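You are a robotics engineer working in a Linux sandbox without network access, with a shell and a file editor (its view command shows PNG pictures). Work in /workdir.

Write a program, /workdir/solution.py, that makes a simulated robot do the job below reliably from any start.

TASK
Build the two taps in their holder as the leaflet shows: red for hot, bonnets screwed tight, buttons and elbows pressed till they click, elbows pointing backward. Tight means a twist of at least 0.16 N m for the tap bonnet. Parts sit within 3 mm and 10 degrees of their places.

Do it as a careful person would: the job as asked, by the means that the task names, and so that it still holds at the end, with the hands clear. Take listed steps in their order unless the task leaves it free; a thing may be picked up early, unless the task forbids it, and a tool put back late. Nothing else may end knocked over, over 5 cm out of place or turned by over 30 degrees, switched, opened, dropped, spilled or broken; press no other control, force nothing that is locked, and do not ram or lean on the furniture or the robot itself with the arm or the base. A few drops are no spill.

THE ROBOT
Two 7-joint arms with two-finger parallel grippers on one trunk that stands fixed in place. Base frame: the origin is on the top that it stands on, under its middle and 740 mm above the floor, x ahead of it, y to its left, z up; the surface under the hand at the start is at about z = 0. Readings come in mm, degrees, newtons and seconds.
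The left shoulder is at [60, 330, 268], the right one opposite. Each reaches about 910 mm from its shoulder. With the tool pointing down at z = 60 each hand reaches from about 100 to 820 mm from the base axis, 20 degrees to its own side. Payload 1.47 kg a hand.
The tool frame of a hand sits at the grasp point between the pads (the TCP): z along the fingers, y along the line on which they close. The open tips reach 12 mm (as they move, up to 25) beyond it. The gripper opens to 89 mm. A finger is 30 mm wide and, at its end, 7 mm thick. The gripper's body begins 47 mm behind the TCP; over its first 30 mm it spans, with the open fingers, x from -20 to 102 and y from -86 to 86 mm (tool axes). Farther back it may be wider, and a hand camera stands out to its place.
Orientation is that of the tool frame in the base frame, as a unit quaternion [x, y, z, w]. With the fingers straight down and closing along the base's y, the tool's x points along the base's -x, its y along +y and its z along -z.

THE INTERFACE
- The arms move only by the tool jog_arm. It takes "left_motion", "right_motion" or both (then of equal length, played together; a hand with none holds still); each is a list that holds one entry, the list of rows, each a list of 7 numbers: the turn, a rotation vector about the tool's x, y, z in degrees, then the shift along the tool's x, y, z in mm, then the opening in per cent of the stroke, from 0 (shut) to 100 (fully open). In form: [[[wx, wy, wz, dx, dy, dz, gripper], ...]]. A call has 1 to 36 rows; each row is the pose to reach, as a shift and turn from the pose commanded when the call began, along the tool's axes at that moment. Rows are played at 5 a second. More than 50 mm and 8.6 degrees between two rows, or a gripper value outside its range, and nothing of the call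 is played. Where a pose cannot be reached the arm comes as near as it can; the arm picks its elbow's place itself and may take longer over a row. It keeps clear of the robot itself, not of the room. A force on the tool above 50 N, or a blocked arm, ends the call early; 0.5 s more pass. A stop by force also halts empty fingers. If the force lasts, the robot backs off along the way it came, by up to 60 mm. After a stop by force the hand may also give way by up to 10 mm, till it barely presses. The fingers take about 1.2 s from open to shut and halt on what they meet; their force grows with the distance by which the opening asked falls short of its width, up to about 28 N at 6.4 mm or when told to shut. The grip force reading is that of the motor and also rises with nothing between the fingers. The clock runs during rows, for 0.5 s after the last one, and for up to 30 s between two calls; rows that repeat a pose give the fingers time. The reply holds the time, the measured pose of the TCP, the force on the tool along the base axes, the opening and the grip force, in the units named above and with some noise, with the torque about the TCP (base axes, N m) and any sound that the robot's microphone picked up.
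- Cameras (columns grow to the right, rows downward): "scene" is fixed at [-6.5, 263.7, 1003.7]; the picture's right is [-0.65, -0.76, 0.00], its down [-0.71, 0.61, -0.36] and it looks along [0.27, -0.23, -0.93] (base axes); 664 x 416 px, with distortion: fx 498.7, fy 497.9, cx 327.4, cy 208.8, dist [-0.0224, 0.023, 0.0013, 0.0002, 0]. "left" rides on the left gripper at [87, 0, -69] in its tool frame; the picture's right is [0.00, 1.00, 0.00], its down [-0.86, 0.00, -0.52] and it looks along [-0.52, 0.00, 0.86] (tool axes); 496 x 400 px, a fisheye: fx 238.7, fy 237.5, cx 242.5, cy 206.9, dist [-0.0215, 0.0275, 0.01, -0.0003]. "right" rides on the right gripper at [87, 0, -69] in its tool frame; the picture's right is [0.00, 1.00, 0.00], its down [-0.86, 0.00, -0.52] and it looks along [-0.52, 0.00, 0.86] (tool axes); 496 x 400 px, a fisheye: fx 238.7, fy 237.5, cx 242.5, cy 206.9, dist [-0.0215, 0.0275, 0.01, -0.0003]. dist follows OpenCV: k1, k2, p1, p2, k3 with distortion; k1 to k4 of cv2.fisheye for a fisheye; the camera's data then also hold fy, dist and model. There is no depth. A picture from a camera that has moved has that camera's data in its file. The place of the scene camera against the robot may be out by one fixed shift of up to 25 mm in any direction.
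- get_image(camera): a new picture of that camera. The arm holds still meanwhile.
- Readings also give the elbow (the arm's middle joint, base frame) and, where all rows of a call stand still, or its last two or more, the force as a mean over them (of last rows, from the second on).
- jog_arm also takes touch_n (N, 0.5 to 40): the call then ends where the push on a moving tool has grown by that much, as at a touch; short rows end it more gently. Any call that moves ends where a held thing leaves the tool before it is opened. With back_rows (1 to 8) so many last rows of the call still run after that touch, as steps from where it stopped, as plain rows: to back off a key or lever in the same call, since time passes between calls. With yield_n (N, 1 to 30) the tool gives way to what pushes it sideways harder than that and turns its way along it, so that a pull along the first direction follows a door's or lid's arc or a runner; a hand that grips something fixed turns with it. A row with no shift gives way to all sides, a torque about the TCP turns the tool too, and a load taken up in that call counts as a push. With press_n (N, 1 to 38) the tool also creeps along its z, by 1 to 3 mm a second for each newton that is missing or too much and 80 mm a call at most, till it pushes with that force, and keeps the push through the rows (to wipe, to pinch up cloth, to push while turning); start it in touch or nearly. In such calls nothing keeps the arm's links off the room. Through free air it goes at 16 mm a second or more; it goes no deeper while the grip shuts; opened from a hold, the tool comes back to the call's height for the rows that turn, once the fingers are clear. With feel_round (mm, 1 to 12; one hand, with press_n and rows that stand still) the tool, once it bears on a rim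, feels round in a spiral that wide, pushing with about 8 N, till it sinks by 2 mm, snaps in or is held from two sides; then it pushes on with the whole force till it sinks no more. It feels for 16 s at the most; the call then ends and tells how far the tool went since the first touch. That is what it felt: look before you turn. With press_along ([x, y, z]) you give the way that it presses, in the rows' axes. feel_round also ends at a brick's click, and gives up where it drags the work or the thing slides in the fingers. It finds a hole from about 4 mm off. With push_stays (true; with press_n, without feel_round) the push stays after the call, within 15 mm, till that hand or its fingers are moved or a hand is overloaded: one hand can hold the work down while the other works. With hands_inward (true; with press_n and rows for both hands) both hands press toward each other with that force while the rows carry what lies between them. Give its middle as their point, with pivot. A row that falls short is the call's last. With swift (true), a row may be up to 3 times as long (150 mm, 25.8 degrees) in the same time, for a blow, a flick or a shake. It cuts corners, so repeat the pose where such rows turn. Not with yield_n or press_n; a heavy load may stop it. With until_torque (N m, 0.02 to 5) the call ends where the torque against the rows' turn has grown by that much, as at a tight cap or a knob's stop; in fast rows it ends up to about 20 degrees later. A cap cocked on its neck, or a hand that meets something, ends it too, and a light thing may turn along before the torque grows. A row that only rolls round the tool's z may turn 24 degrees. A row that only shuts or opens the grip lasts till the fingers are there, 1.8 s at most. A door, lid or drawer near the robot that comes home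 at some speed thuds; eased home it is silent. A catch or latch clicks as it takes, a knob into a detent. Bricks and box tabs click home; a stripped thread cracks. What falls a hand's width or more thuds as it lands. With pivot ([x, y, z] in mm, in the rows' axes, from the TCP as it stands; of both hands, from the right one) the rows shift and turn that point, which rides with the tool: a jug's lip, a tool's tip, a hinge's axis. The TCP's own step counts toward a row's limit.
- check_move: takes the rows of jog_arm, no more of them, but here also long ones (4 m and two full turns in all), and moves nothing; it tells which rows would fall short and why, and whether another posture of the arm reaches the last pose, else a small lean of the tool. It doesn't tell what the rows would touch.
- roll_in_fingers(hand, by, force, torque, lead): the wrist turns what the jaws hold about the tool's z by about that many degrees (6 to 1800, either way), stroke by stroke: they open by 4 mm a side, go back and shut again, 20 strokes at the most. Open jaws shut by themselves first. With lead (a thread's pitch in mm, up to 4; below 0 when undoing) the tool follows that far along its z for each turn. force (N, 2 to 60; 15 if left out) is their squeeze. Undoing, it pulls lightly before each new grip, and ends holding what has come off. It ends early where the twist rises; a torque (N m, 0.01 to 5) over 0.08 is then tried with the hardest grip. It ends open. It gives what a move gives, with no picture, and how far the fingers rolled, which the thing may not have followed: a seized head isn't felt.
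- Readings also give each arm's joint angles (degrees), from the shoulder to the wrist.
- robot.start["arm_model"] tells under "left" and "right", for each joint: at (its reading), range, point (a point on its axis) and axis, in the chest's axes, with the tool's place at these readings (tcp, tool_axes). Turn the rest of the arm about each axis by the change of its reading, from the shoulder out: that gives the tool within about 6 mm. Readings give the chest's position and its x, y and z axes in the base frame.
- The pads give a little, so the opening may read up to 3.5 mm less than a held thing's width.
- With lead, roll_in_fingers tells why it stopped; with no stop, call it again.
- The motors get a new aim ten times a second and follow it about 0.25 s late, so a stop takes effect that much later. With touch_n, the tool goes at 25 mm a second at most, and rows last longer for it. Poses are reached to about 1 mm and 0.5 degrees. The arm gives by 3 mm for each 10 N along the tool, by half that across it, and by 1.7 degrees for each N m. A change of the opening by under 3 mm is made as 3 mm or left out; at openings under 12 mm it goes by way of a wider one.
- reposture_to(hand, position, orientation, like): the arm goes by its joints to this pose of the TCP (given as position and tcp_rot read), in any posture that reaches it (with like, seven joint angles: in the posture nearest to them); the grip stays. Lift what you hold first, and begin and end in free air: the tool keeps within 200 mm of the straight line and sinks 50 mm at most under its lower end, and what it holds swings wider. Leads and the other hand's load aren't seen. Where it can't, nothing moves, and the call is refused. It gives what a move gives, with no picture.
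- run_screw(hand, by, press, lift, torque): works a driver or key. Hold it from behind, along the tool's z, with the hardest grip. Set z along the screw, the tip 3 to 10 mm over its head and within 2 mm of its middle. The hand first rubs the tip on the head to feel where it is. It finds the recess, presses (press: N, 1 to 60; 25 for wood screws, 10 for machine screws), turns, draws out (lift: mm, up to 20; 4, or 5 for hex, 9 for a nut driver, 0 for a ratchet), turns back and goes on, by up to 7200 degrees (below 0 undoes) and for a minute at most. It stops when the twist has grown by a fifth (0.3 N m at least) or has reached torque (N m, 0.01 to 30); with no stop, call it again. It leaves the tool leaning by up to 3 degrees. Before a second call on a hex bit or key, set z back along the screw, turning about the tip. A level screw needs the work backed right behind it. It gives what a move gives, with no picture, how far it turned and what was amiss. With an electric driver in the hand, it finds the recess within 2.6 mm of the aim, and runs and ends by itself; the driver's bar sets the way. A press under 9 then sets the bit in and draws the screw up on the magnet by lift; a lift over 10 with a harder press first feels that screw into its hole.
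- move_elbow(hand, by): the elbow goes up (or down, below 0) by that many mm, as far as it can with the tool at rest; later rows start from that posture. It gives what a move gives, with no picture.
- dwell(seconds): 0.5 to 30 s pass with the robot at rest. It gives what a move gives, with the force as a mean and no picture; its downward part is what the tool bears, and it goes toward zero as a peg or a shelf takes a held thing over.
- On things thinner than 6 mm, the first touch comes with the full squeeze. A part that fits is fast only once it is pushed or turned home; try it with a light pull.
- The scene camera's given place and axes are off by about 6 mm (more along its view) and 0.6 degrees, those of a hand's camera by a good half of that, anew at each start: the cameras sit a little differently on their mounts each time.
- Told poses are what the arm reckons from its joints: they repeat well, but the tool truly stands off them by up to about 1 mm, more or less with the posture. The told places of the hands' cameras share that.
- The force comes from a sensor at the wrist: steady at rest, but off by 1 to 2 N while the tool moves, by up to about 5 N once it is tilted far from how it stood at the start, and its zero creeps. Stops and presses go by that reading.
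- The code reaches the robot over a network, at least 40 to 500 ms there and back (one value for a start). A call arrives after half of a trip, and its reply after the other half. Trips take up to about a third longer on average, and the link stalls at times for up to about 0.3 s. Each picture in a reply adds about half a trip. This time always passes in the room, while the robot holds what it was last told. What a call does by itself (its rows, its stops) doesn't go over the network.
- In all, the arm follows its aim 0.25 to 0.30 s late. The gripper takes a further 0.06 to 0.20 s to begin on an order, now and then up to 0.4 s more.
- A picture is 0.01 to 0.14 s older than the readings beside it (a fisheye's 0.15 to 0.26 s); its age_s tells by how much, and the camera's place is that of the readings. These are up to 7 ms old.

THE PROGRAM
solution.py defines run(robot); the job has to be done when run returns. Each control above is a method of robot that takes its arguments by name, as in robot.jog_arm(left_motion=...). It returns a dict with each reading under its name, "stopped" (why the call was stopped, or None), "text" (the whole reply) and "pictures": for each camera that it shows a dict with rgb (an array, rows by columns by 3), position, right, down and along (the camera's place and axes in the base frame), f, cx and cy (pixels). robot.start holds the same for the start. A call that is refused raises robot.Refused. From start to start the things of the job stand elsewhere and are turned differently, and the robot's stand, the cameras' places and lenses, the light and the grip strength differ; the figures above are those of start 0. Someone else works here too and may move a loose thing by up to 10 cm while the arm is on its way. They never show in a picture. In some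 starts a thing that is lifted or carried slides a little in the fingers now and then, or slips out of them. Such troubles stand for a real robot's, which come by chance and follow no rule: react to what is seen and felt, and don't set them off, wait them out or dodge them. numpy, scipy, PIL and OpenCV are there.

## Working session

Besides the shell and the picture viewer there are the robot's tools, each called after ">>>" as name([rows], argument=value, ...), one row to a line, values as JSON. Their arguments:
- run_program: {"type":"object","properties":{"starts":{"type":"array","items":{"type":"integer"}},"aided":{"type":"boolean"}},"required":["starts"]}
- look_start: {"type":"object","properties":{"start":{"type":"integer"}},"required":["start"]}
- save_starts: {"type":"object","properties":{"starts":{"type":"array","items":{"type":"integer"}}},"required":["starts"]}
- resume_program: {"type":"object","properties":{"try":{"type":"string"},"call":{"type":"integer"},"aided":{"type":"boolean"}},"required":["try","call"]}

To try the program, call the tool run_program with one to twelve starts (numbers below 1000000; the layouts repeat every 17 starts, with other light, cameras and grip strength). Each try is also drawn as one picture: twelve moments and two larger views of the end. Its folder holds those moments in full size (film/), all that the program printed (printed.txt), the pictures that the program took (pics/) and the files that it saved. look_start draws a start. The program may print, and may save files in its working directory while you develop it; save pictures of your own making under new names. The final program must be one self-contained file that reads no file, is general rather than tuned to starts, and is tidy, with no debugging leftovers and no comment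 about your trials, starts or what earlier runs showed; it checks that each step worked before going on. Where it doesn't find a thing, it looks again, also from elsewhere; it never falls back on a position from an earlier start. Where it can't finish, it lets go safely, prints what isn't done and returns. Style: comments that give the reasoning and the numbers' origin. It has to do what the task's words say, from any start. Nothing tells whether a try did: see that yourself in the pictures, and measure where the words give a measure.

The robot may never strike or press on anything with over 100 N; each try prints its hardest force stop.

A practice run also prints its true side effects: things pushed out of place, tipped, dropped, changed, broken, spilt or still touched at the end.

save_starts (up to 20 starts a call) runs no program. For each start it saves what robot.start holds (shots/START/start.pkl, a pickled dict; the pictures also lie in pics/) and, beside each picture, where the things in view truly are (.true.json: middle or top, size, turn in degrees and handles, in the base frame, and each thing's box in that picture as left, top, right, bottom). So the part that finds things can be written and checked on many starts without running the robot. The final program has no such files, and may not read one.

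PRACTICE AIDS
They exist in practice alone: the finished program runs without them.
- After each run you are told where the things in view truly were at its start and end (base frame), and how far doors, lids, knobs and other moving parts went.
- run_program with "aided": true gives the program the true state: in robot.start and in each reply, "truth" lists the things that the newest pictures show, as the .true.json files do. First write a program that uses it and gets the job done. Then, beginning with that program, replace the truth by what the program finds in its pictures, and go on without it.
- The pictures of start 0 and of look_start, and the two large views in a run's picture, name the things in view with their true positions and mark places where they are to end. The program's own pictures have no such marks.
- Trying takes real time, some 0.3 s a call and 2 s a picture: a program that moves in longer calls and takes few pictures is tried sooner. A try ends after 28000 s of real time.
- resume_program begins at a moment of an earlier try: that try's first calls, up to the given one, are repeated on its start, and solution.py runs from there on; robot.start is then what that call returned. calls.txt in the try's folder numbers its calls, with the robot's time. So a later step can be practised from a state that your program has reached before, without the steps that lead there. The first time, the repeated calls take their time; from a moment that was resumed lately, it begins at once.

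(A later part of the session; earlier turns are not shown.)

```bash
cd /workdir && cat src/30_arm.py src/40_parts.py
```

```text
# ---------------------------------------------------------------- the arms

# Balls that stand for the right arm stretched upright (the left is its mirror image): link, middle
# from the foot, radius. They were matched to the arms' outlines in pictures.
BODY = np.array([
    (0, 0, 0, 5, 58), (0, 0, 0, 55, 50), (0, 0, 0, 105, 48), (1, 0, 0, 160, 48), (1, 0, 0, 215, 50),
    (1, 0, 0, 268, 52), (1, 0, 45, 268, 50), (2, 0, 95, 268, 50), (2, 0, 95, 330, 45), (2, 0, 50, 390, 48),
    (2, 0, 0, 420, 48), (3, 10, 0, 500, 48), (3, 52, 0, 561, 50), (4, 52, -90, 561, 48), (4, 20, -85, 620, 42),
    (4, -15, -40, 665, 44), (4, -25, 0, 700, 44), (5, -25, 0, 770, 42), (5, -25, -55, 840, 36), (5, -25, -65, 904, 38),
    (6, -25, 0, 904, 42), (6, -101, 0, 870, 42), (6, -101, 0, 925, 44), (6, -101, 0, 980, 42)], float)

# The same for the hand, in the tool frame: fingers, links, body and camera.
HAND_BALLS = np.array([(0, 0, 5, 25), (0, 35, -50, 35), (0, -35, -50, 35), (0, 22, -105, 42), (0, -22, -105, 42), (90, 0, -78, 28)], float)
STROKE = 88.8       # the fingers' widest opening
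CRUISE = 140.0      # an empty hand stays above jars and boxes even where the map has missed them
LOOSE_TOP = 64.0    # the block, the tallest of the parts, is 56 mm high


def in_the_clear(T, room, points):
    """The lowest pose over T in which the points that ride with the tool have as much room as they can get."""
    rises = np.arange(0, 161, 10.0)
    cloud = placed(T, points) + rises[:, None, None] * Z
    worth = np.minimum(room.elbowroom(cloud, 8), 14) + np.minimum(cloud[..., 2].min(1) - LOOSE_TOP, 0) - rises / 30
    return shifted(T, rises[worth.argmax()] * Z)


class Arm:
    """One arm: its kinematics, and the robot's calls in terms of poses in the base frame."""

    def __init__(self, robot, side):
        self.robot, self.side = robot, side
        self.sign = 1 if side == "left" else -1
        model = robot.start["arm_model"][side]
        chest = pose(np.array(robot.start["chest axes"]).T, robot.start["chest position"])
        self.limits = np.array(model["range"])
        self.points = placed(chest, np.array(model["point"]))
        self.axes = unit(np.array(model["axis"]) @ chest[:3, :3].T)
        # The model is told for the posture at the start; it is kept for the arm stretched upright.
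        links, points, axes = self.chain(-np.array([model["at"]]))
        self.points, self.axes = points[0], axes[0]
        tool = pose(Rotation.from_matrix(np.array(model["tool_axes"]).T).as_matrix(), model["tcp"])
        self.tool = links[0, -1] @ chest @ tool
        self.foot = self.points[0] * (1, 1, 0)
        # Out of the other arm's way, an arm rests high up on its own side.
        self.rest = self.station(45, 300, 330, 90)
        self.rest_q = self.inverse(self.rest[None])[0][0]
        self.resting = (np.r_[self.body(self.rest_q[None])[0], placed(self.rest, HAND_BALLS[:, :3])][None],
                        np.r_[BODY[:, 4], HAND_BALLS[:, 3]])
        self.other, self.parked = None, True
        self.barred = []   # poses that have not worked out
        # The camera's mount and colour cast, and the holder's pose as this arm reckons it.
        self.mount, self.cast, self.holder = np.zeros(7), None, None
        self.opening, self.heard = STROKE, ""
        self.read(robot.start)
        self.aim = self.pose

    # -- kinematics, for many postures at once

    def chain(self, q):
        """How each link has moved from the upright posture, and a point and the axis of each joint."""
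        links = np.tile(np.eye(4), (len(q), 8, 1, 1))
        points, axes = np.zeros((2, len(q), 7, 3))
        for j, (point, axis) in enumerate(zip(self.points, self.axes)):
            R, t = links[:, j, :3, :3], links[:, j, :3, 3]
            points[:, j], axes[:, j] = R @ point + t, R @ axis
            R = R @ turn(axis, q[:, j, None])
            links[:, j + 1, :3, :3], links[:, j + 1, :3, 3] = R, points[:, j] - R @ point
        return links, points, axes

    def forward(self, q):
        links, points, axes = self.chain(q)
        return links[:, -1] @ self.tool, points, axes

    def body(self, q):
        """The middles of the balls that stand for the arm."""
        links = self.chain(q)[0][:, BODY[:, 0].astype(int)]
        return (links[..., :3, :3] @ (self.foot + BODY[:, 1:4] * (1, -self.sign, 1))[..., None])[..., 0] + links[..., :3, 3]

    def inverse(self, targets, swivel=0.0):
        """Postures with the elbow up (third joint at swivel) for tool poses, and which of them exist."""
        wrist = targets[:, :3, 3] - 200 * targets[:, :3, 2] - self.foot
        far = np.hypot(wrist[:, 0], wrist[:, 1])
        q = np.zeros((len(targets), 7))
        q[:, 0] = -self.sign * heading(wrist) - swivel
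        q[:, 1] = np.interp(far, (150, 400, 700), (-60, -5, 55))
        q[:, 2] = swivel
        q[:, 3] = np.interp(far, (150, 400, 700), (168, 135, 45))
        q[:, 5] = 180 - q[:, 1] - q[:, 3]
        left = rotvec(np.swapaxes(self.forward(q)[0][:, :3, :3], 1, 2) @ targets[:, :3, :3])
        q[:, 6] = left[:, 2] * (self.axes[6] @ self.tool[:3, 2])
        free = [0, 1, 3, 4, 5, 6]
        for _ in range(30):
            T, points, axes = self.forward(q)
            # 200 mm, about the hand's length, weighs a turn against a shift.
            miss = np.c_[targets[:, :3, 3] - T[:, :3, 3],
                         200 * np.radians(rotvec(targets[:, :3, :3] @ np.swapaxes(T[:, :3, :3], 1, 2)))]
            if np.abs(miss).max() < 0.1:
                break
            J = np.concatenate([np.cross(axes, T[:, None, :3, 3] - points), 200 * axes], 2)[:, free]
            step = np.degrees(np.linalg.solve(J @ np.swapaxes(J, 1, 2) + 100 * np.eye(6), J @ miss[..., None]))[..., 0]
            q[:, free] += step * np.minimum(1, 25 / (np.abs(step).max(1, keepdims=True) + 1e-9))
        q[:, [0, 4, 6]] = wrap(q[:, [0, 4, 6]])
        return q, (self.play(q) > 3) & (np.abs(miss).max(1) < 1)

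    def play(self, q):
        """How far each posture keeps from the joints' limits."""
        return np.minimum(q - self.limits[:, 0], self.limits[:, 1] - q).min(1)

    # -- calls

    def read(self, reply):
        side = self.side
        self.pose = pose(Rotation.from_quat(reply[side + "_tcp_rot"]).as_matrix(), reply[side + "_position"])
        self.q = np.array(reply[side + "_joint angles"])
        self.width = reply[side + "_grip_width"]
        self.force = np.array(reply[side + "_contact_force"])
        self.heard += str(reply.get("heard") or "")
        if reply.get("stopped"):
            self.aim = self.pose
            if "left the tool" in reply["stopped"]:
                raise Trouble("it slipped out of the fingers")
        return reply

    def rows(self, poses):
        return [[*map(float, rotvec(T[:3, :3])), *map(float, T[:3, 3]), float(100 * self.opening / STROKE)]
                for T in np.linalg.inv(self.aim) @ np.array(poses)]

    def steps(self, path, step):
        """The path cut into rows; a row may be 50 mm and 8.6 degrees long."""
        poses = [self.aim]
        for goal in path:
            last = poses[-1]
            count = max(np.linalg.norm(goal[:3, 3] - last[:3, 3]) / step,
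                        np.linalg.norm(rotvec(last[:3, :3].T @ goal[:3, :3])) / 8, 1e-6)
            count = int(np.ceil(count))
            poses += [between(last, goal, (i + 1) / count) for i in range(count)]
        return poses[1:]

    def move(self, *path, step=40, **options):
        """Go through the poses; tells why the robot stopped, or None."""
        poses = self.steps(path, step)
        for first in range(0, len(poses), 36):
            part = poses[first:first + 36]
            reply = self.read(self.robot.jog_arm(**{self.side + "_motion": [self.rows(part)]}, **options))
            # The arm gives by 0.3 mm for each newton.
            short = np.linalg.norm(self.pose[:3, 3] - part[-1][:3, 3]) > 3 + 0.35 * np.linalg.norm(self.force)
            if reply["stopped"] or short:
                self.aim = self.pose
                return reply["stopped"] or ("fell short" if short else None)
            # The robot's own aim is not told. The arm scatters about it, so the readings slowly give it away.
            self.aim = between(part[-1], self.pose, 0.25 * (np.linalg.norm(self.force) < 2))
        return None

    def reposture(self, q):
        """Goes to a posture by the joints; tells whether the robot took it."""
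        T = self.forward(q[None])[0][0]
        try:
            reply = self.read(self.robot.reposture_to(
                hand=self.side, position=T[:3, 3].tolist(),
                orientation=Rotation.from_matrix(T[:3, :3]).as_quat().tolist(), like=q.tolist()))
        except self.robot.Refused:
            return False
        if reply["stopped"]:
            raise Trouble(reply["stopped"])
        self.aim = T
        return np.abs(self.q - q).max() < 25

    def wait(self, seconds=0.5):
        return self.read(self.robot.dwell(seconds=seconds))

    def fingers(self, opening):
        """Opens or shuts the fingers, and waits till they stand."""
        self.opening = opening
        self.move(self.aim)
        for _ in range(4):
            before = self.width
            self.wait()
            if abs(self.width - before) < 0.5:
                break

    def look(self):
        """A picture at rest: it is up to 0.26 s old, and the arm follows its aim 0.3 s late."""
        self.wait()
        return Shot(self.robot.get_image(camera=self.side)["pictures"][self.side], self)

    # -- keeping clear

    def gap(self, poses, q, room):
        """How far the arm, in the postures q with the tool at the poses, keeps from the robot and the room."""
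        balls, radii = self.body(q), BODY[:, 4]
        far = BODY[:, 0] >= 5
        mine = np.concatenate([balls[:, far], placed(poses, HAND_BALLS[:, :3])], 1), np.r_[radii[far], HAND_BALLS[:, 3]]
        near, other = BODY[:, 0] <= 2, self.other.resting
        gaps = [(np.linalg.norm(a[:, :, None] - b[:, None], axis=3) - ra[:, None] - rb).min((1, 2))
                for (a, ra), (b, rb) in ((mine, (balls[:, near], radii[near])), (mine, other), ((balls, radii), other))]
        # The map is grown by 25 mm, which stands in for the outer half of each ball.
        around = np.array([X, -X, Y, -Y, -1.4 * Z]) * 0.7
        beyond = BODY[:, 0] >= 3
        under = balls[:, beyond, None] + (around - 0.35 * Z) * radii[beyond, None, None]
        return np.min([*gaps, room.headroom(under.reshape(len(q), -1, 3), 25)], 0)

    def postures(self, poses, room, *others):
        """The best posture for each pose, and a merit for it that is above 0 where it will do.

        The others are poses that go with these, and have to be reached with the elbow in the same place.
        """
        best, merit = np.zeros((len(poses), 7)), np.full(len(poses), -np.inf)
        for swivel in (0, 25, -25, 50, -50):
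            # The plain posture with the elbow on top is kept wherever it has room.
            open_ = np.flatnonzero(merit < 0.5)
            if len(open_):
                targets = np.concatenate([group[open_] for group in (poses, *others)])
                q, exists = self.inverse(targets, swivel)
                worth = np.minimum((self.gap(targets, q, room) - 12) / 30, (self.play(q) - 4) / 12).clip(None, 1)
                for T in self.barred:
                    exists &= np.abs((targets - T) * (50, 50, 50, 1)).max((1, 2)) > 15
                worth = np.where(exists, worth * (1 - abs(swivel) / 70), -np.inf).reshape(-1, len(open_)).min(0)
                better = np.flatnonzero(worth > merit[open_])
                best[open_[better]], merit[open_[better]] = q[better], worth[better]
        return best, merit

    def clearance(self, q, room, points):
        """The room, up to 14 mm, round the arm and round points that ride with the tool; their lowest; the tool's places."""
        poses = self.forward(q)[0]
        cloud = placed(poses, points)
        return np.minimum(self.gap(poses, q, room) + 4, room.elbowroom(cloud, 8)).clip(None, 14), cloud[..., 2].min(1), poses[:, :3, 3]

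    def way(self, goal, room, points, cruise, attempt):
        """Postures through which the arm can go to the goal, all joints at an even pace; None if none are found."""
        ends, _, places = self.clearance(np.array([self.q, goal]), room, points)

        def free(q):
            # Near its ends a way may be as narrow and as low as they are.
            clear, lowest, path = self.clearance(q, room, points)
            away = np.linalg.norm((path[:, None] - places)[..., :2], axis=2)
            return ((clear >= (ends - 1 + 0.1 * away).min(1).clip(None, 14))
                    & (lowest > np.minimum(cruise, LOOSE_TOP - 15 + away.min(1) / 2))), path

        def passable(a, b):
            good, path = free(np.linspace(a, b, int(np.abs(b - a)[:6].max() / 2.5 + abs(b - a)[6] / 10) + 3))
            # The robot refuses a way that strays 200 mm from the straight line or sinks by 50.
            stray = np.linalg.norm(path - np.linspace(path[0], path[-1], len(path)), axis=1).max()
            return good.all() and stray < 170 and path[:, 2].min() > path[[0, -1], 2].min() - 35

        if attempt == 0 and passable(self.q, goal):
            return [goal]
        # Stops are drawn ever farther from the direct way: shoulder back, elbow open, arm aside and swivelled.
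        share, back, wider, aside, swivel = np.random.default_rng(attempt).uniform(
            (-0.2, -0.6, -0.2, -0.7, -0.7), (1.2, 1, 1, 0.7, 0.7), (500, 5)).T
        far = np.linspace(0.25, 6, len(share)).clip(None, 1)[:, None]
        stops = self.q + share.clip(0, 1)[:, None] * (goal - self.q) + 50 * far * np.c_[
            far[:, 0] * (aside - swivel), -back, far[:, 0] * swivel, -wider, 0 * share, back + wider, 0 * share]
        # Routes grow from both ends till one stop is reached from both.
        trees = [[self.q]], [[goal]]
        for stop in stops[(self.play(stops) > 8) & free(stops)[0]]:
            joined = []
            for tree in trees:
                for route in tree[:1] + sorted(tree[1:], key=lambda route: np.abs(route[-1] - stop).sum())[:2]:
                    if passable(route[-1], stop):
                        joined.append(route)
                        tree.append(route + [stop])
                        break
            if len(joined) == 2:
                route = joined[0] + [stop] + joined[1][::-1]
                for k in range(len(route) - 2, 0, -1):
                    if len(route) > 3 and passable(route[k - 1], route[k + 1]):
                        del route[k]
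                return route[1:]
        return None

    def travel(self, goal, room, opening, load=None):
        """Goes to a pose in free air, from above, and sets the fingers. load is the points of what is held, in the tool frame."""
        if not self.other.parked:
            self.other.park(room)
        self.parked = False
        q, merit = self.postures(goal[None], room)
        if merit[0] <= -0.2:
            raise NoWay(f"the {self.side} arm does not reach {goal[:3, 3].round()}")
        width = max(opening, self.width)
        points = np.r_[box((-PAD, -width / 2 - 14, 0), (PAD, width / 2 + 14, 25), 12), hand_points(width)]
        # A load is kept low, so that it does not fall far, yet above any part that someone may have moved.
        points, cruise = (points, CRUISE) if load is None else (np.r_[points, load], LOOSE_TOP)
        start, over = (in_the_clear(T, room, points) for T in (self.aim, goal))
        stop = self.move(start, step=20) if start[2, 3] > self.aim[2, 3] else None
        if stop and stop != "fell short":
            raise Trouble(stop)
        q, exists = self.inverse(over[None], q[0, 2])
        if not exists[0]:
            q, merit = self.postures(over[None], room)
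        # Between the two the arm goes by its joints, for only so is it known where the elbow will be.
        for attempt in range(4):
            stops = self.way(q[0], room, points, cruise, attempt) if attempt < 3 and merit[0] > -0.2 else None
            if stops is None:
                self.barred.append(goal)
                raise NoWay(f"the {self.side} arm finds no way to {goal[:3, 3].round()}")
            if all(map(self.reposture, stops)):
                break
        if opening != self.opening:
            self.opening = opening
            self.move(self.aim)
        if over[2, 3] > goal[2, 3]:
            stop = self.move(goal, step=20)
            if stop == "fell short":
                self.barred.append(goal)
                raise NoWay(f"the {self.side} arm fell short of {goal[:3, 3].round()}")
            if stop:
                raise Trouble(stop)

    def park(self, room):
        self.travel(self.rest, room, 0.0)
        self.parked = True

    def station(self, bearing, far, z, twist):
        """A pose round the arm's foot; bearing and twist count towards the arm's own side."""
        return pose(tool_axes(self.sign * (bearing + twist)), self.foot + turn(Z, self.sign * bearing) @ (far, 0, z))


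# ---------------------------------------------------------------- the parts
#
# All sizes are in mm and were measured in close pictures. The holder's frame lies on the bench midway
# between its sockets, with x pointing backward (away from the labels) and y towards HOT. A part's frame
# lies in the middle of its lower end, with z pointing up when the part is fitted.

SIDES = {"red": 1, "blue": -1}
SPACING = 42.0        # from the middle to each tap
POST = 50.0           # from a tap back to the post that takes its elbow
BOARD = 6.0           # top of the parts board
RAIL = 13.0           # top of the two short rails on it, where the washers lie
PLATE = 10.0          # top of the holder's plate, on which the block's legs come to stand
SOCKET_TOP = 26.0


def rod(radius, low, high, x=0.0, y=0.0):
    """An upright cylinder: its two ends and its radius."""
    return np.array([x, y, low], float), np.array([x, y, high], float), radius


def across(axis):
    """Two unit vectors square to an axis and to each other."""
    first = unit(np.cross(axis, Y if abs(axis[1]) < 0.9 else X))
    return np.array([first, np.cross(axis, first)])


class Shape:
    """A part as a set of cylinders, with the mouths of its bores and the turns in which it comes to rest."""

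    def __init__(self, rods, rests, bores=(), coils=0, bulk=()):
        self.solid, self.coils = () if coils else rods, coils
        self.cloud = np.concatenate([*bulk] + [placed(pose(np.c_[across(unit(b - a)).T, unit(b - a)], a),
                                                      tube(radius, 0, np.linalg.norm(b - a), 1.0)) for a, b, radius in rods])
        self.middle, self.height = self.cloud.mean(0), self.cloud[:, 2].max()
        self.rests = [pose(R, -(R @ self.middle) * (1, 1, 0) - (self.cloud @ R[2]).min() * Z) for R in rests]
        self.round = all(not a[:2].any() and not b[:2].any() for a, b, _ in rods)
        self.radius = max(radius for _, _, radius in rods)
        rims = []
        for a, b, radius in rods:
            axis = unit(b - a)
            for share in np.linspace(0, 1, max(coils, 2)):
                rims.append(self.rim(a + share * (b - a), axis, radius, 1, 2 * share - 1))
        self.rims = np.concatenate(rims)
        self.mouths = [self.rim(np.array(middle, float), Z, radius, -1, way) for middle, radius, way in bores]

    @staticmethod
    def rim(middle, axis, radius, outward, upward):
        angle = np.linspace(0, 2 * np.pi, int(2.5 * radius) + 6, endpoint=False)
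        out = np.c_[np.cos(angle), np.sin(angle)] @ across(axis)
        return np.stack([middle + radius * out, np.cross(axis, out), outward * out + upward * axis], 1)

    def edges(self, eyes):
        """For each eye: the edge points (place, direction, way out), which lie on the outline and which are in sight."""
        edges = [np.broadcast_to(rim, (len(eyes), *rim.shape)) for rim in (self.rims, *self.mouths)]
        for a, b, radius in self.solid:
            axis, count = unit(b - a), int(np.linalg.norm(b - a) / 2.5) + 1
            away = eyes - a - np.outer((eyes - a) @ axis, axis)
            near = np.minimum(radius / (np.linalg.norm(away, axis=1, keepdims=True) + 1e-9), 1)
            for way in (1, -1):
                out = (near * unit(away) + way * np.sqrt(1 - near ** 2) * np.cross(axis, unit(away)))[:, None]
                points = a + (b - a) * (np.arange(count)[:, None] + 0.5) / count + radius * out
                edges.append(np.stack(np.broadcast_arrays(points, axis, out), 2))
        edges = np.concatenate(edges, 1)
        return edges, *self.misses(eyes, edges[:, :, 0] + 0.2 * edges[:, :, 2])

    def misses(self, eyes, points):
        """Which rays from the eyes through the points miss the shape altogether, and which do up to their point."""
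        ray = points - eyes[:, None]
        outline, visible = np.ones((2, *ray.shape[:2]), bool)
        for a, b, radius in self.solid:
            # The stretch of each ray between the cylinder's ends, and the stretch within its wall.
            axis, length = unit(b - a), np.linalg.norm(b - a)
            start, rise = ((eyes - a) @ axis)[:, None], ray @ axis + 1e-9
            ends = np.sort([-start / rise, (length - start) / rise], 0)
            flat, offset = ray @ across(axis).T, ((eyes - a) @ across(axis).T)[:, None]
            square = np.sum(flat ** 2, 2) + 1e-9
            nearest = -np.sum(flat * offset, 2) / square
            half = np.sqrt(np.maximum(nearest ** 2 - (np.sum(offset ** 2, 2) - radius ** 2) / square, 0))
            enter, leave = np.maximum(ends[0], nearest - half), np.minimum(ends[1], nearest + half)
            outline &= enter >= leave
            visible &= enter >= np.minimum(leave, 1)
        return outline, visible


UPRIGHT, LYING, UPSIDE_DOWN = np.eye(3), turn(Y, 90), turn(Y, 180)
TAPS = (SPACING, -SPACING)
SHAPES = {
    "seal": Shape([rod(9, 0, 12)], [UPRIGHT, LYING]),
    # A plunger lies on the edge of its disc and the end of its stem.
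    "plunger": Shape([rod(8.5, 0, 5), rod(3, 5, 46)], [UPRIGHT, turn(Y, 97.5)]),
    "spring": Shape([rod(6, 0.5, 13.5)], [UPRIGHT, LYING], coils=5),
    "washer": Shape([rod(9, 0, 5)], [UPRIGHT, LYING]),
    "bonnet": Shape([rod(17.3, 0, 23.3)], [UPRIGHT, LYING, UPSIDE_DOWN], [((0, 0, 24), 3.5, 1), ((0, 0, 0), 12.5, -1)]),
    "button": Shape([rod(12, 0, 14)], [UPRIGHT, LYING]),
    # An elbow's nozzle points along its x; it lies on its socket and the nozzle's end, either way round.
    "elbow": Shape([rod(10.5, 0, 13), rod(9, 13, 27), (20 * Z, 20 * Z + 26.5 * X, 4.5)],
                   [LYING @ turn(Z, 76), LYING @ turn(Z, -76), UPRIGHT]),
    # The block has two chambers joined by a web, and behind each a post on a leg, joined to it by a pipe.
    "block": Shape([part for y in TAPS for part in (rod(14.3, 18, 44, 0, y), rod(12.5, 44, 56, 0, y),
                                                    rod(9, 24, 39, POST, y), rod(5.5, 39, 50, POST, y))],
                   [UPRIGHT], [((0, y, 56), 9.65, 1) for y in TAPS],
                   bulk=[box((-4, -SPACING, 22), (4, SPACING, 42), 1)] + [
                       cloud for y in TAPS for cloud in (tube(9, 0, 18, 2, (0, y)), tube(4, 0, 24, 2, (POST, y)),
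                                                         box((0, y - 5, 27), (POST, y + 5, 38), 1))]),
    "chamber": Shape([rod(14.3, 18, 44), rod(12.5, 44, 56)], [UPRIGHT], [((0, 0, 56), 9.65, 1)], bulk=[tube(9, 0, 18, 2)]),
}
```

```bash
cd /workdir && cat src/65_grasp.py src/70_survey.py
```

```text
# ---------------------------------------------------------------- choosing a grip

# The stretch of its axis on which the pads take a part, and its width there. The block goes by its web.
GRIPS = {"block": (26, 42, 8), "seal": (0.5, 11.5, 18), "plunger": (8, 45, 6), "spring": (0, 14, 13), "washer": (0, 5, 18),
         "bonnet": (2, 22, 34.5), "button": (0.5, 13.5, 24), "elbow": (0.5, 13, 21)}
# Heights of a part's lower end over the holder's foot: where it enters or is entered, where it comes to rest
# by its weight, and the highest at which it is guided well enough to be let go.
SEATS = {"block": (26, 10, 12), "seal": (66, 38, 61.5), "plunger": (66, 50, 58), "spring": (96, 55, 84),
         "washer": (96, 69.5, 84), "bonnet": (77, 64, 66.5), "button": (96, 89, 91), "elbow": (60, 51.5, 56)}
STANDOFF = 30.0   # the open fingers come and go along their own direction for this far


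class Grip:
    """A way to hold a part: its pose in the tool frame, its width there and the opening that the fingers need round it."""

    def __init__(self, part, held, width, spare, worth):
        self.part, self.held, self.worth = part, held, worth
        self.width, self.open = width, width + spare

    @property
    def pick(self):
        return self.tool_for(self.part.T)

    def tool_for(self, T):
        """Where the tool stands when the part has the pose, or the poses, T."""
        return T @ np.linalg.inv(self.held)


def standing_off(T):
    return T @ pose(p=-STANDOFF * Z)


def leaning(T):
    return np.degrees(np.arccos(np.clip(-T[..., 2, 2], -1, 1)))


def pad_spots(width):
    """Places on the pads, and a little beyond their edges, where the middle of a grip may lie."""
    return np.array([(x, 0, reach(width) - z) for x in np.arange(-18, 18.1, 1) for z in np.arange(-6, 15.1, 0.5)])


def finger_headrooms(fingers, R, origin, spots, room):
    """Headrooms of the fingers with the origin on each spot. Raising the hand only adds to them, so few need looking up."""
    level, shifts = unit(np.cross(R[:, 1], Z)), -spots @ R.T
    used, which = np.unique(np.rint(shifts @ level), return_inverse=True)
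    return room.headrooms(fingers @ R.T + origin + used[:, None, None] * level)[which] + shifts[:, 2:]


def finger_room(fingers, R, origin, spots, room):
    """From 0 to 2, how much room the fingers have beside and under them; far below 0 where it is too little."""
    rooms = finger_headrooms(fingers, R, origin, spots, room)
    margin = room.widest(rooms, 1.2)
    return np.where(margin >= 2, np.minimum(margin, 8) / 8 + np.minimum(rooms[:, 1], 3) / 3, -np.inf)


def grips(part, seat, room, leans, spare):
    """Ways to hold a part that leave the fingers room both where it lies and at its seat.

    The fingers close square to the part's axis, from any side and with any lean. A lying part is
    taken by a corner of the pads and goes in with the hand leaning the other way. With no seat,
    the part is only to be moved on the bench.
    """
    low, high, width = GRIPS[part.kind]
    _, rest, highest = SEATS[part.kind]
    tip, middle, grid = reach(width), (low + high) / 2 * Z, pad_spots(width)
    fingers, shut = finger_points(width, width + spare), finger_points(width)
    stretch = np.arange(low + 0.125, high, 0.25) - middle[2]
    yaws = (90, -90) if part.kind == "block" else heading(part.T[2, :3]) + np.arange(0, 360, 15)
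    found = []
    for lean in leans:
        axes = [R for R in (tool_axes(yaw, lean) for yaw in yaws)
                if leaning(part.T[:3, :3] @ R) < 62 and abs(part.T[2, :3] @ R[:, 1]) < 0.2]
        if not axes:
            continue
        on_pad = grid[:, None] + stretch[:, None] * axes[0][2]
        overlap = 0.25 * ((np.abs(on_pad[..., 0]) < PAD - 0.5) & (on_pad[..., 2] < tip)).sum(1)
        hold = 3 * np.minimum(overlap / min(high - low - 1, 14), 1) ** 0.5 - np.abs(grid[:, 0]) / 30
        # How low the part gets at its seat before the fingers meet something, from the best side.
        lowest = rest if seat is None else np.min([
            0.5 - finger_headrooms(shut, seat[:3, :3] @ tool_axes(yaw, lean), seat[:3, 3] + middle, grid, room)[:, 0]
            for yaw in range(0, 360, 45)], 0)
        hold -= 0.7 * np.clip((lowest - rest) / (highest - rest), 0, 1) ** 6
        good = (overlap >= min(3.9, 0.55 * (high - low))) & (lowest <= highest)
        spots, hold = grid[good], hold[good]
        for R in axes if good.any() else ():
            # Nothing of the part that is wider than the grip may be in the fingers' way.
            wide = (part.shape.cloud - middle) @ R
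            wide = wide[(np.abs(wide[:, 1]) > width / 2 + 1) & (np.abs(wide[:, 1]) < width / 2 + spare / 2 + 15)]
            wide = np.unique(np.rint(wide * (1, 0, 1)), axis=0) + spots[:, None]
            blocked = ((np.abs(wide[..., 0]) < PAD + 2) & (wide[..., 2] < tip + 2)).any(1)
            worth = hold + finger_room(fingers, part.T[:3, :3] @ R, placed(part.T, middle), spots, room) - 9 * blocked
            if worth.max() > 0:
                slant = (leaning(part.T[:3, :3] @ R) if seat is None else abs(lean)) / 90
                found.append(Grip(part, pose(R.T, spots[worth.argmax()] - middle @ R), width, spare, worth.max() - slant - slant ** 2))
    return found


def outer_grips(part, room, spare):
    """More ways to hold a part just to move it: by its outermost points, wherever those face each other."""
    found = []
    for yaw in heading(part.T[:3, 2]) + np.arange(0, 360, 15):
        closing = tool_axes(yaw)[:, 1]
        along = part.cloud @ closing
        width, sides = np.ptp(along), [part.cloud[np.abs(along - end) < 1.2] for end in (along.min(), along.max())]
        middle = (sides[0].mean(0) + sides[1].mean(0)) / 2
        # The pads' friction is 0.4; the line from contact to contact stays well within that.
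        if width > 60 or unit(sides[1].mean(0) - middle) @ closing < 0.97:
            continue
        spots, fingers = pad_spots(width), finger_points(width, width + spare)
        for lean in range(-20, 61, 10):
            R = tool_axes(yaw, lean)
            on_pad = [(side[::len(side) // 40 + 1] - middle) @ R + spots[:, None] for side in sides]
            share = np.min([((np.abs(side[..., 0]) < PAD - 1) & (side[..., 2] < reach(width) - 1)).mean(1) for side in on_pad], 0)
            worth = np.where(share > 0.35, 2.5 * share ** 0.5 + finger_room(fingers, R, middle, spots, room), 0)
            if worth.max() > 0:
                tool = pose(R, middle - R @ spots[worth.argmax()])
                found.append(Grip(part, np.linalg.inv(tool) @ part.T, width, spare, worth.max() - abs(lean) / 90 - (lean / 90) ** 2))
    return found


def merits(arm, poses, width, room):
    """For tool poses: a merit for the hand's room and the arm's posture that is above 0 where they will do, and the posture."""
    margin = room.elbowroom(placed(poses, hand_points(width)), 4)
    q, merit = np.zeros((len(poses), 7)), np.full(len(poses), -np.inf)
    fits = margin >= 3
    if fits.any():
        # The hand also has to get there, from behind and from above.
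        off = standing_off(poses[fits])
        q[fits], merit[fits] = arm.postures(poses[fits], room, off, pose(p=50 * Z) @ off)
    return np.where(merit > 0, merit + np.minimum(margin, 25) / 25, -np.inf), q


def release_heights(grip, seats, room):
    """For each way of turning the part on its seat, the lowest that it gets before the fingers meet something."""
    tools = grip.tool_for(seats)
    fingers = np.r_[finger_points(grip.width, grip.open), finger_points(grip.open) - STANDOFF / 2 * Z]
    return np.maximum(SEATS[grip.part.kind][1], 0.5 - room.headroom(placed(tools, fingers), 1))


def best_seating(arm, grip, seat, room, q_from, slack=0.0):
    """The best turn of the held part on its seat, as (worth, the part's pose when it is let go); None if there is none."""
    kind = grip.part.kind
    _, rest, highest = SEATS[kind]
    spins = np.array([0] if kind == "block" else range(-180, 180, 15))
    seats = np.array([seat @ pose(turn(Z, spin)) for spin in spins])
    heights = release_heights(grip, seats, room)
    seats[:, 2, 3] += heights
    seats, spins, heights = (array[heights <= highest + slack] for array in (seats, spins, heights))
    if not len(seats):
        return None
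    merit, q = merits(arm, grip.tool_for(seats), grip.open, room)
    # An elbow that is set on askew has to be turned afterwards.
    worth = merit - (heights - rest) / (highest - rest) - np.abs(q[:, 6] - q_from[6]) / 400 - (kind == "elbow") * (spins != 0) * 0.7
    return (worth.max(), seats[worth.argmax()]) if np.isfinite(worth.max()) else None


def picks(part, seat, arms, bench, like=None):
    """Lists of ways to pick a part up, as (worth, arm, grip, posture), the best first.

    A grip straight along the part's axis is the surest, so those come first; last come ways in which the
    fingers open less. With like, the hand's turn stays near that one.
    """
    room, whole, ways_up = bench.room(without=part), bench.room(), [part]
    if part.kind in ("seal", "spring", "washer") and part.T[2, 2] < 0.7:
        # Their two ends are alike.
        ways_up.append(Part(part.kind, part.colour, part.T @ pose(UPSIDE_DOWN, part.shape.height * Z), part.score))
    leans = range(-150, 151, 10) if seat is None else range(-90, 91, 10)
    for leans, spare in (((0,), 14), (leans, 14), (leans, 8)):
        ways, choices = [grip for way_up in ways_up for grip in grips(way_up, seat, room, leans, spare)], []
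        if seat is None and len(leans) > 1:
            ways += outer_grips(part, room, spare)
        for width in {round(grip.open) for grip in ways}:
            alike = [grip for grip in ways if round(grip.open) == width]
            poses = np.array([grip.pick for grip in alike])
            clear = whole.elbowroom(placed(standing_off(poses), np.r_[finger_points(width), hand_points(width)]), 2) >= 1
            for arm in arms:
                merit, q = merits(arm, poses, width, room)
                merit -= np.linalg.norm(poses[:, :2, 3] - arm.foot[:2], axis=1) / 1000 + 0.5 * (spare < 10)
                if like is not None:
                    merit -= np.linalg.norm(rotvec(like.T @ poses[:, :3, :3]), axis=1) / 200
                choices += [(grip.worth + merit[k], arm, grip, q[k]) for k, grip in enumerate(alike) if clear[k] and np.isfinite(merit[k])]
        yield sorted(choices, key=lambda choice: -choice[0])


class Plan:
    """Which arm takes a part, how, and to which pose on the bench if it cannot go straight to its seat."""

    def __init__(self, worth=-np.inf, arm=None, grip=None, stop=None):
        self.worth, self.arm, self.grip, self.stop = worth, arm, grip, stop


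def direct(part, seat, arms, bench, like=None):
    """The best way to take a part straight to its seat. An easy one is worth about 8, a bare one 3."""
    room, best = bench.room(without=part), Plan()
    for choices, enough in zip(picks(part, seat, arms, bench, like), (6.5, 4.5, 0)):
        tried = set()
        for worth, arm, grip, q in choices:
            # For a round part the seat looks the same from each side, so one grip of each lean tells for all.
            sort = arm.side, round(grip.held[0, 2], 1), 0 if part.shape.round else round(grip.held[1, 0], 1)
            if sort not in tried and worth + 2 > best.worth:
                tried.add(sort)
                seating = best_seating(arm, grip, seat, room, q)
                if seating and worth + seating[0] > best.worth:
                    best = Plan(worth + seating[0], arm, grip)
        if best.worth > enough:
            break
    return best


def relay(part, seat, arms, bench, like=None):
    """The best way to move a part to a clearing, turned so that it can be taken to its seat from there."""
    room, best = bench.room(without=part), Plan()
    choices = sorted(itertools.chain(*picks(part, None, arms, bench, like)), key=lambda choice: -choice[0])[:30]
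    to_origin = pose(p=-np.r_[part.middle[:2], part.cloud[:, 2].min()])
    for place in bench.clearings(room)[:4] if choices else ():
        for yaw in range(0, 360, 45):
            shift = pose(turn(Z, yaw), place) @ to_origin
            poses = shift @ np.array([grip.pick for _, _, grip, _ in choices])
            merit = {arm: merits(arm, poses, 40, room)[0] for arm in {arm for _, arm, _, _ in choices}}
            first, arm, grip = max(((worth + merit[arm][k] - abs(wrap(yaw)) / 400, arm, grip)
                                    for k, (worth, arm, grip, _) in enumerate(choices)), key=lambda choice: choice[0])
            if first > best.worth:
                second = direct(Part(part.kind, part.colour, shift @ part.T), seat, arms, bench).worth
                # The worse of the two moves counts most.
                worth = 0.8 * min(first, second) + 0.2 * max(first, second)
                if worth > best.worth:
                    best = Plan(worth, arm, grip, shift @ grip.part.T)
        if best.worth > 5.5:
            break
    return best


def plan(part, seat, arms, bench, like=None):
    """The straight way, unless it is poor and a stop on the way is plainly better."""
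    best = direct(part, seat, arms, bench, like)
    if best.worth < 4.5:
        other = relay(part, seat, arms, bench, like)
        best = other if other.worth > best.worth + 1 else best
    return best


# ---------------------------------------------------------------- looking round

def pictures_from(arm, poses, room, count=None):
    """Pictures from those of the poses that the arm can reach, up to a count."""
    shots = []
    for T in poses:
        if len(shots) != count and arm.postures(T[None], room)[1][0] > 0:
            with contextlib.suppress(NoWay):
                arm.travel(T, room, 0.0)
                shots.append(arm.look())
    return shots


def sweep(arm, room, wanted, turned=0):
    """Pictures from two arcs round the arm's foot, 210 mm up, where their y is wanted."""
    stations = [(bearing + turned, 390, 210, 90) for bearing in range(-52, 53, 13)]
    stations += [(bearing + turned, 270, 210, 270) for bearing in range(91, -72, -18)]
    return pictures_from(arm, [T for T in (arm.station(*station) for station in stations) if wanted(T[1, 3])], room)


def survey(arms, bench):
    """Finds the holder, learns on it how the cameras are mounted, and takes stock of the bench."""
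    room, shots, seen = bench.room(), [], []
    for arm in arms:
        arm.park(room)
    for turned in (0, 7):
        if not seen:
            shots += [shot for arm in arms for shot in sweep(arm, room, lambda y: abs(y) < 400, turned)]
            seen = [T for T in map(holder_in, shots) if T is not None]
    if not seen:
        raise Trouble("the holder was not found")
    holder = min(seen, key=lambda T: sum(np.linalg.norm(T[:3, 3] - other[:3, 3]) for other in seen))
    middle = placed(holder, np.array([-17, 0, 15.0]))
    for arm in arms[::-1]:
        # Views from all round and with some lean tell the mount from the holder's place; the last are spares.
        views = [(35, 0, 8), (35, 0, 30), (110, 20, 25), (110, 0, 8), (180, -20, 10), (180, 0, 30), (250, 0, 8), (325, 20, 25),
                 (325, 0, 8), (285, 0, 25), (250, 20, 25), (215, 0, 15), (145, 0, 25), (70, -15, 10), (70, 15, 25)]
        poses = [view_of(middle, heading(middle - arm.foot) + arm.sign * twist, lean, 175, off) for twist, lean, off in views]
        try:
            calibrate(arm, pictures_from(arm, poses, room, 9))
        except Trouble:
            calibrate(arm, pictures_from(arm, [shifted(T, 25 * Z) for T in poses[::-1]], room))
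        shots += sweep(arm, room, lambda y: abs(y) >= 400 and abs(y - holder[1, 3]) < 600)
        mine = [shot for shot in shots if shot.side == arm.side]
        arm.cast = np.median([shot.cast for shot in mine], 0)
        for shot in mine:
            shot.mount(arm.mount)
            shot.cast = arm.cast
    bench.holder = between(arms[0].holder, arms[1].holder, 0.5)
    bench.chart(shots)


def look_round(arm, bench, point, distance, count, R):
    """Pictures of a point from above and from round about, with the hand turned as nearly like R as may be."""
    room, shots = bench.room(), []
    hand = np.r_[finger_points(0), hand_points(0)]
    facing = heading(R[:, 1]) - 90
    for slant, bearing in ((22, 90), (0, 0), (22, -90), (27, 180), (25, 135), (25, -135), (24, 0), (24, 45), (24, -45)):
        way = turn(Z, facing + bearing) @ turn(Y, slant) @ Z
        if len(shots) == count or room.headroom(point + np.arange(60, distance, 5)[:, None] * way, 5) < 0:
            continue
        options = [(yaw, lean, far) for yaw in range(-180, 180, 20) for lean in (0, -20, 20) for far in (0, 40, 90)]
        poses = np.array([pose(tool_axes(facing + yaw, lean), point + (distance + far) * way) @ pose(p=-CAMERA)
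                          for yaw, lean, far in options])
        # The point has to lie well inside the picture, and short of the fingers.
        sight, cloud = -way @ poses[:, :3, :3], placed(poses, hand)
        good = (np.abs(np.degrees(np.arctan2(-sight[:, 0], sight[:, 2])) - 13) < 16) & (np.abs(sight[:, 1]) < 0.6)
        good &= (room.headroom(cloud, 14) > 10) & (cloud[..., 2].min(1) > LOOSE_TOP)
        if good.any():
            poses, cost = poses[good], (np.abs(options) / (60, 25, 35)).sum(1)[good]
            merit = arm.postures(poses, room)[1]
            best = np.argsort(np.where(merit > 0, cost - 2 * merit, np.inf))[:2]
            shots += pictures_from(arm, poses[best], room, 1)
    return shots


def nearest_arm(arms, point):
    return min(arms, key=lambda arm: np.linalg.norm(point - arm.foot))


def inspect(arm, bench, part, R):
    """The part as close pictures show it, or None if it is not there; what lies round it is taken down anew."""
    shots = look_round(arm, bench, part.middle, 190 if part.kind == "block" else 160, 4, R)
    if len(shots) < 2:
        raise Trouble(f"the {arm.side} camera gets no view of it")
    known = part in bench.loose
    bench.forget(part)
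    before = bench.loose
    bench.scan(shots, part.middle, np.full(2, 130 if part.kind == "block" else 90), close=True)
    for seen in bench.candidates(part.kind, part.colour):
        if np.linalg.norm(seen.middle - part.middle) < 25 and seen in bench.loose and seen not in before:
            bench.forget(seen)
            bench.loose.append(settle(seen, shots))
            return bench.loose[-1]
    if known:
        bench.missed.append((part.kind, part.middle))
    return None


def search(arms, bench, point):
    """Looks round a point from higher up; with no point, over the whole bench."""
    if point is None:
        room, y = bench.room(), bench.holder[1, 3]
        shots = [shot for arm in arms for shot in sweep(arm, room, lambda there: abs(there - y) < 650, 5)]
        bench.scan(shots, np.array([300, y, 0]), np.array([340, 600]), close=False)
    else:
        arm, point = nearest_arm(arms, point), point * (1, 1, 0)
        R, shots = tool_axes(heading(point - arm.foot) + 90 * arm.sign), []
        for axes in (R, turn(Z, 180 * arm.sign) @ R):
            shots += look_round(arm, bench, point, 260, 3, axes)
        bench.scan(shots, point, np.full(2, 200), close=False)


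def find(kind, colour, seat, arms, bench):
    """A loose part of a kind as the arm that is to take it has just seen it, and the plan for it."""
    everywhere = False
    while True:
        for _ in range(8):
            parts = bench.candidates(kind, colour)
            if not parts:
                break
            part, looked = parts[0], []
            best = plan(part, seat, arms, bench)
            arm = best.arm or nearest_arm(arms, part.middle)
            # Each arm reckons places a little differently, so the one that takes the part has to have seen it.
            while part is not None and arm not in looked:
                R = best.grip.pick[:3, :3] if best.arm else tool_axes(heading(part.middle - arm.foot) + 90 * arm.sign)
                part = inspect(arm, bench, part, R)
                looked.append(arm)
                if part is not None:
                    best = plan(part, seat, arms, bench, R)
                    arm = best.arm or arm
            if part is not None:
                if best.arm is None:
                    for arm in arms:
                        arm.barred = []
                    raise Trouble("no way was found to take it to its place")
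                return part, best
        places = [place for lost, place in bench.missed if lost == kind]
        if everywhere:
            raise Trouble("it was not found")
        everywhere = not places
        bench.missed = [entry for entry in bench.missed if everywhere or entry[1] is not places[-1]]
        search(arms, bench, None if everywhere else places[-1])
```

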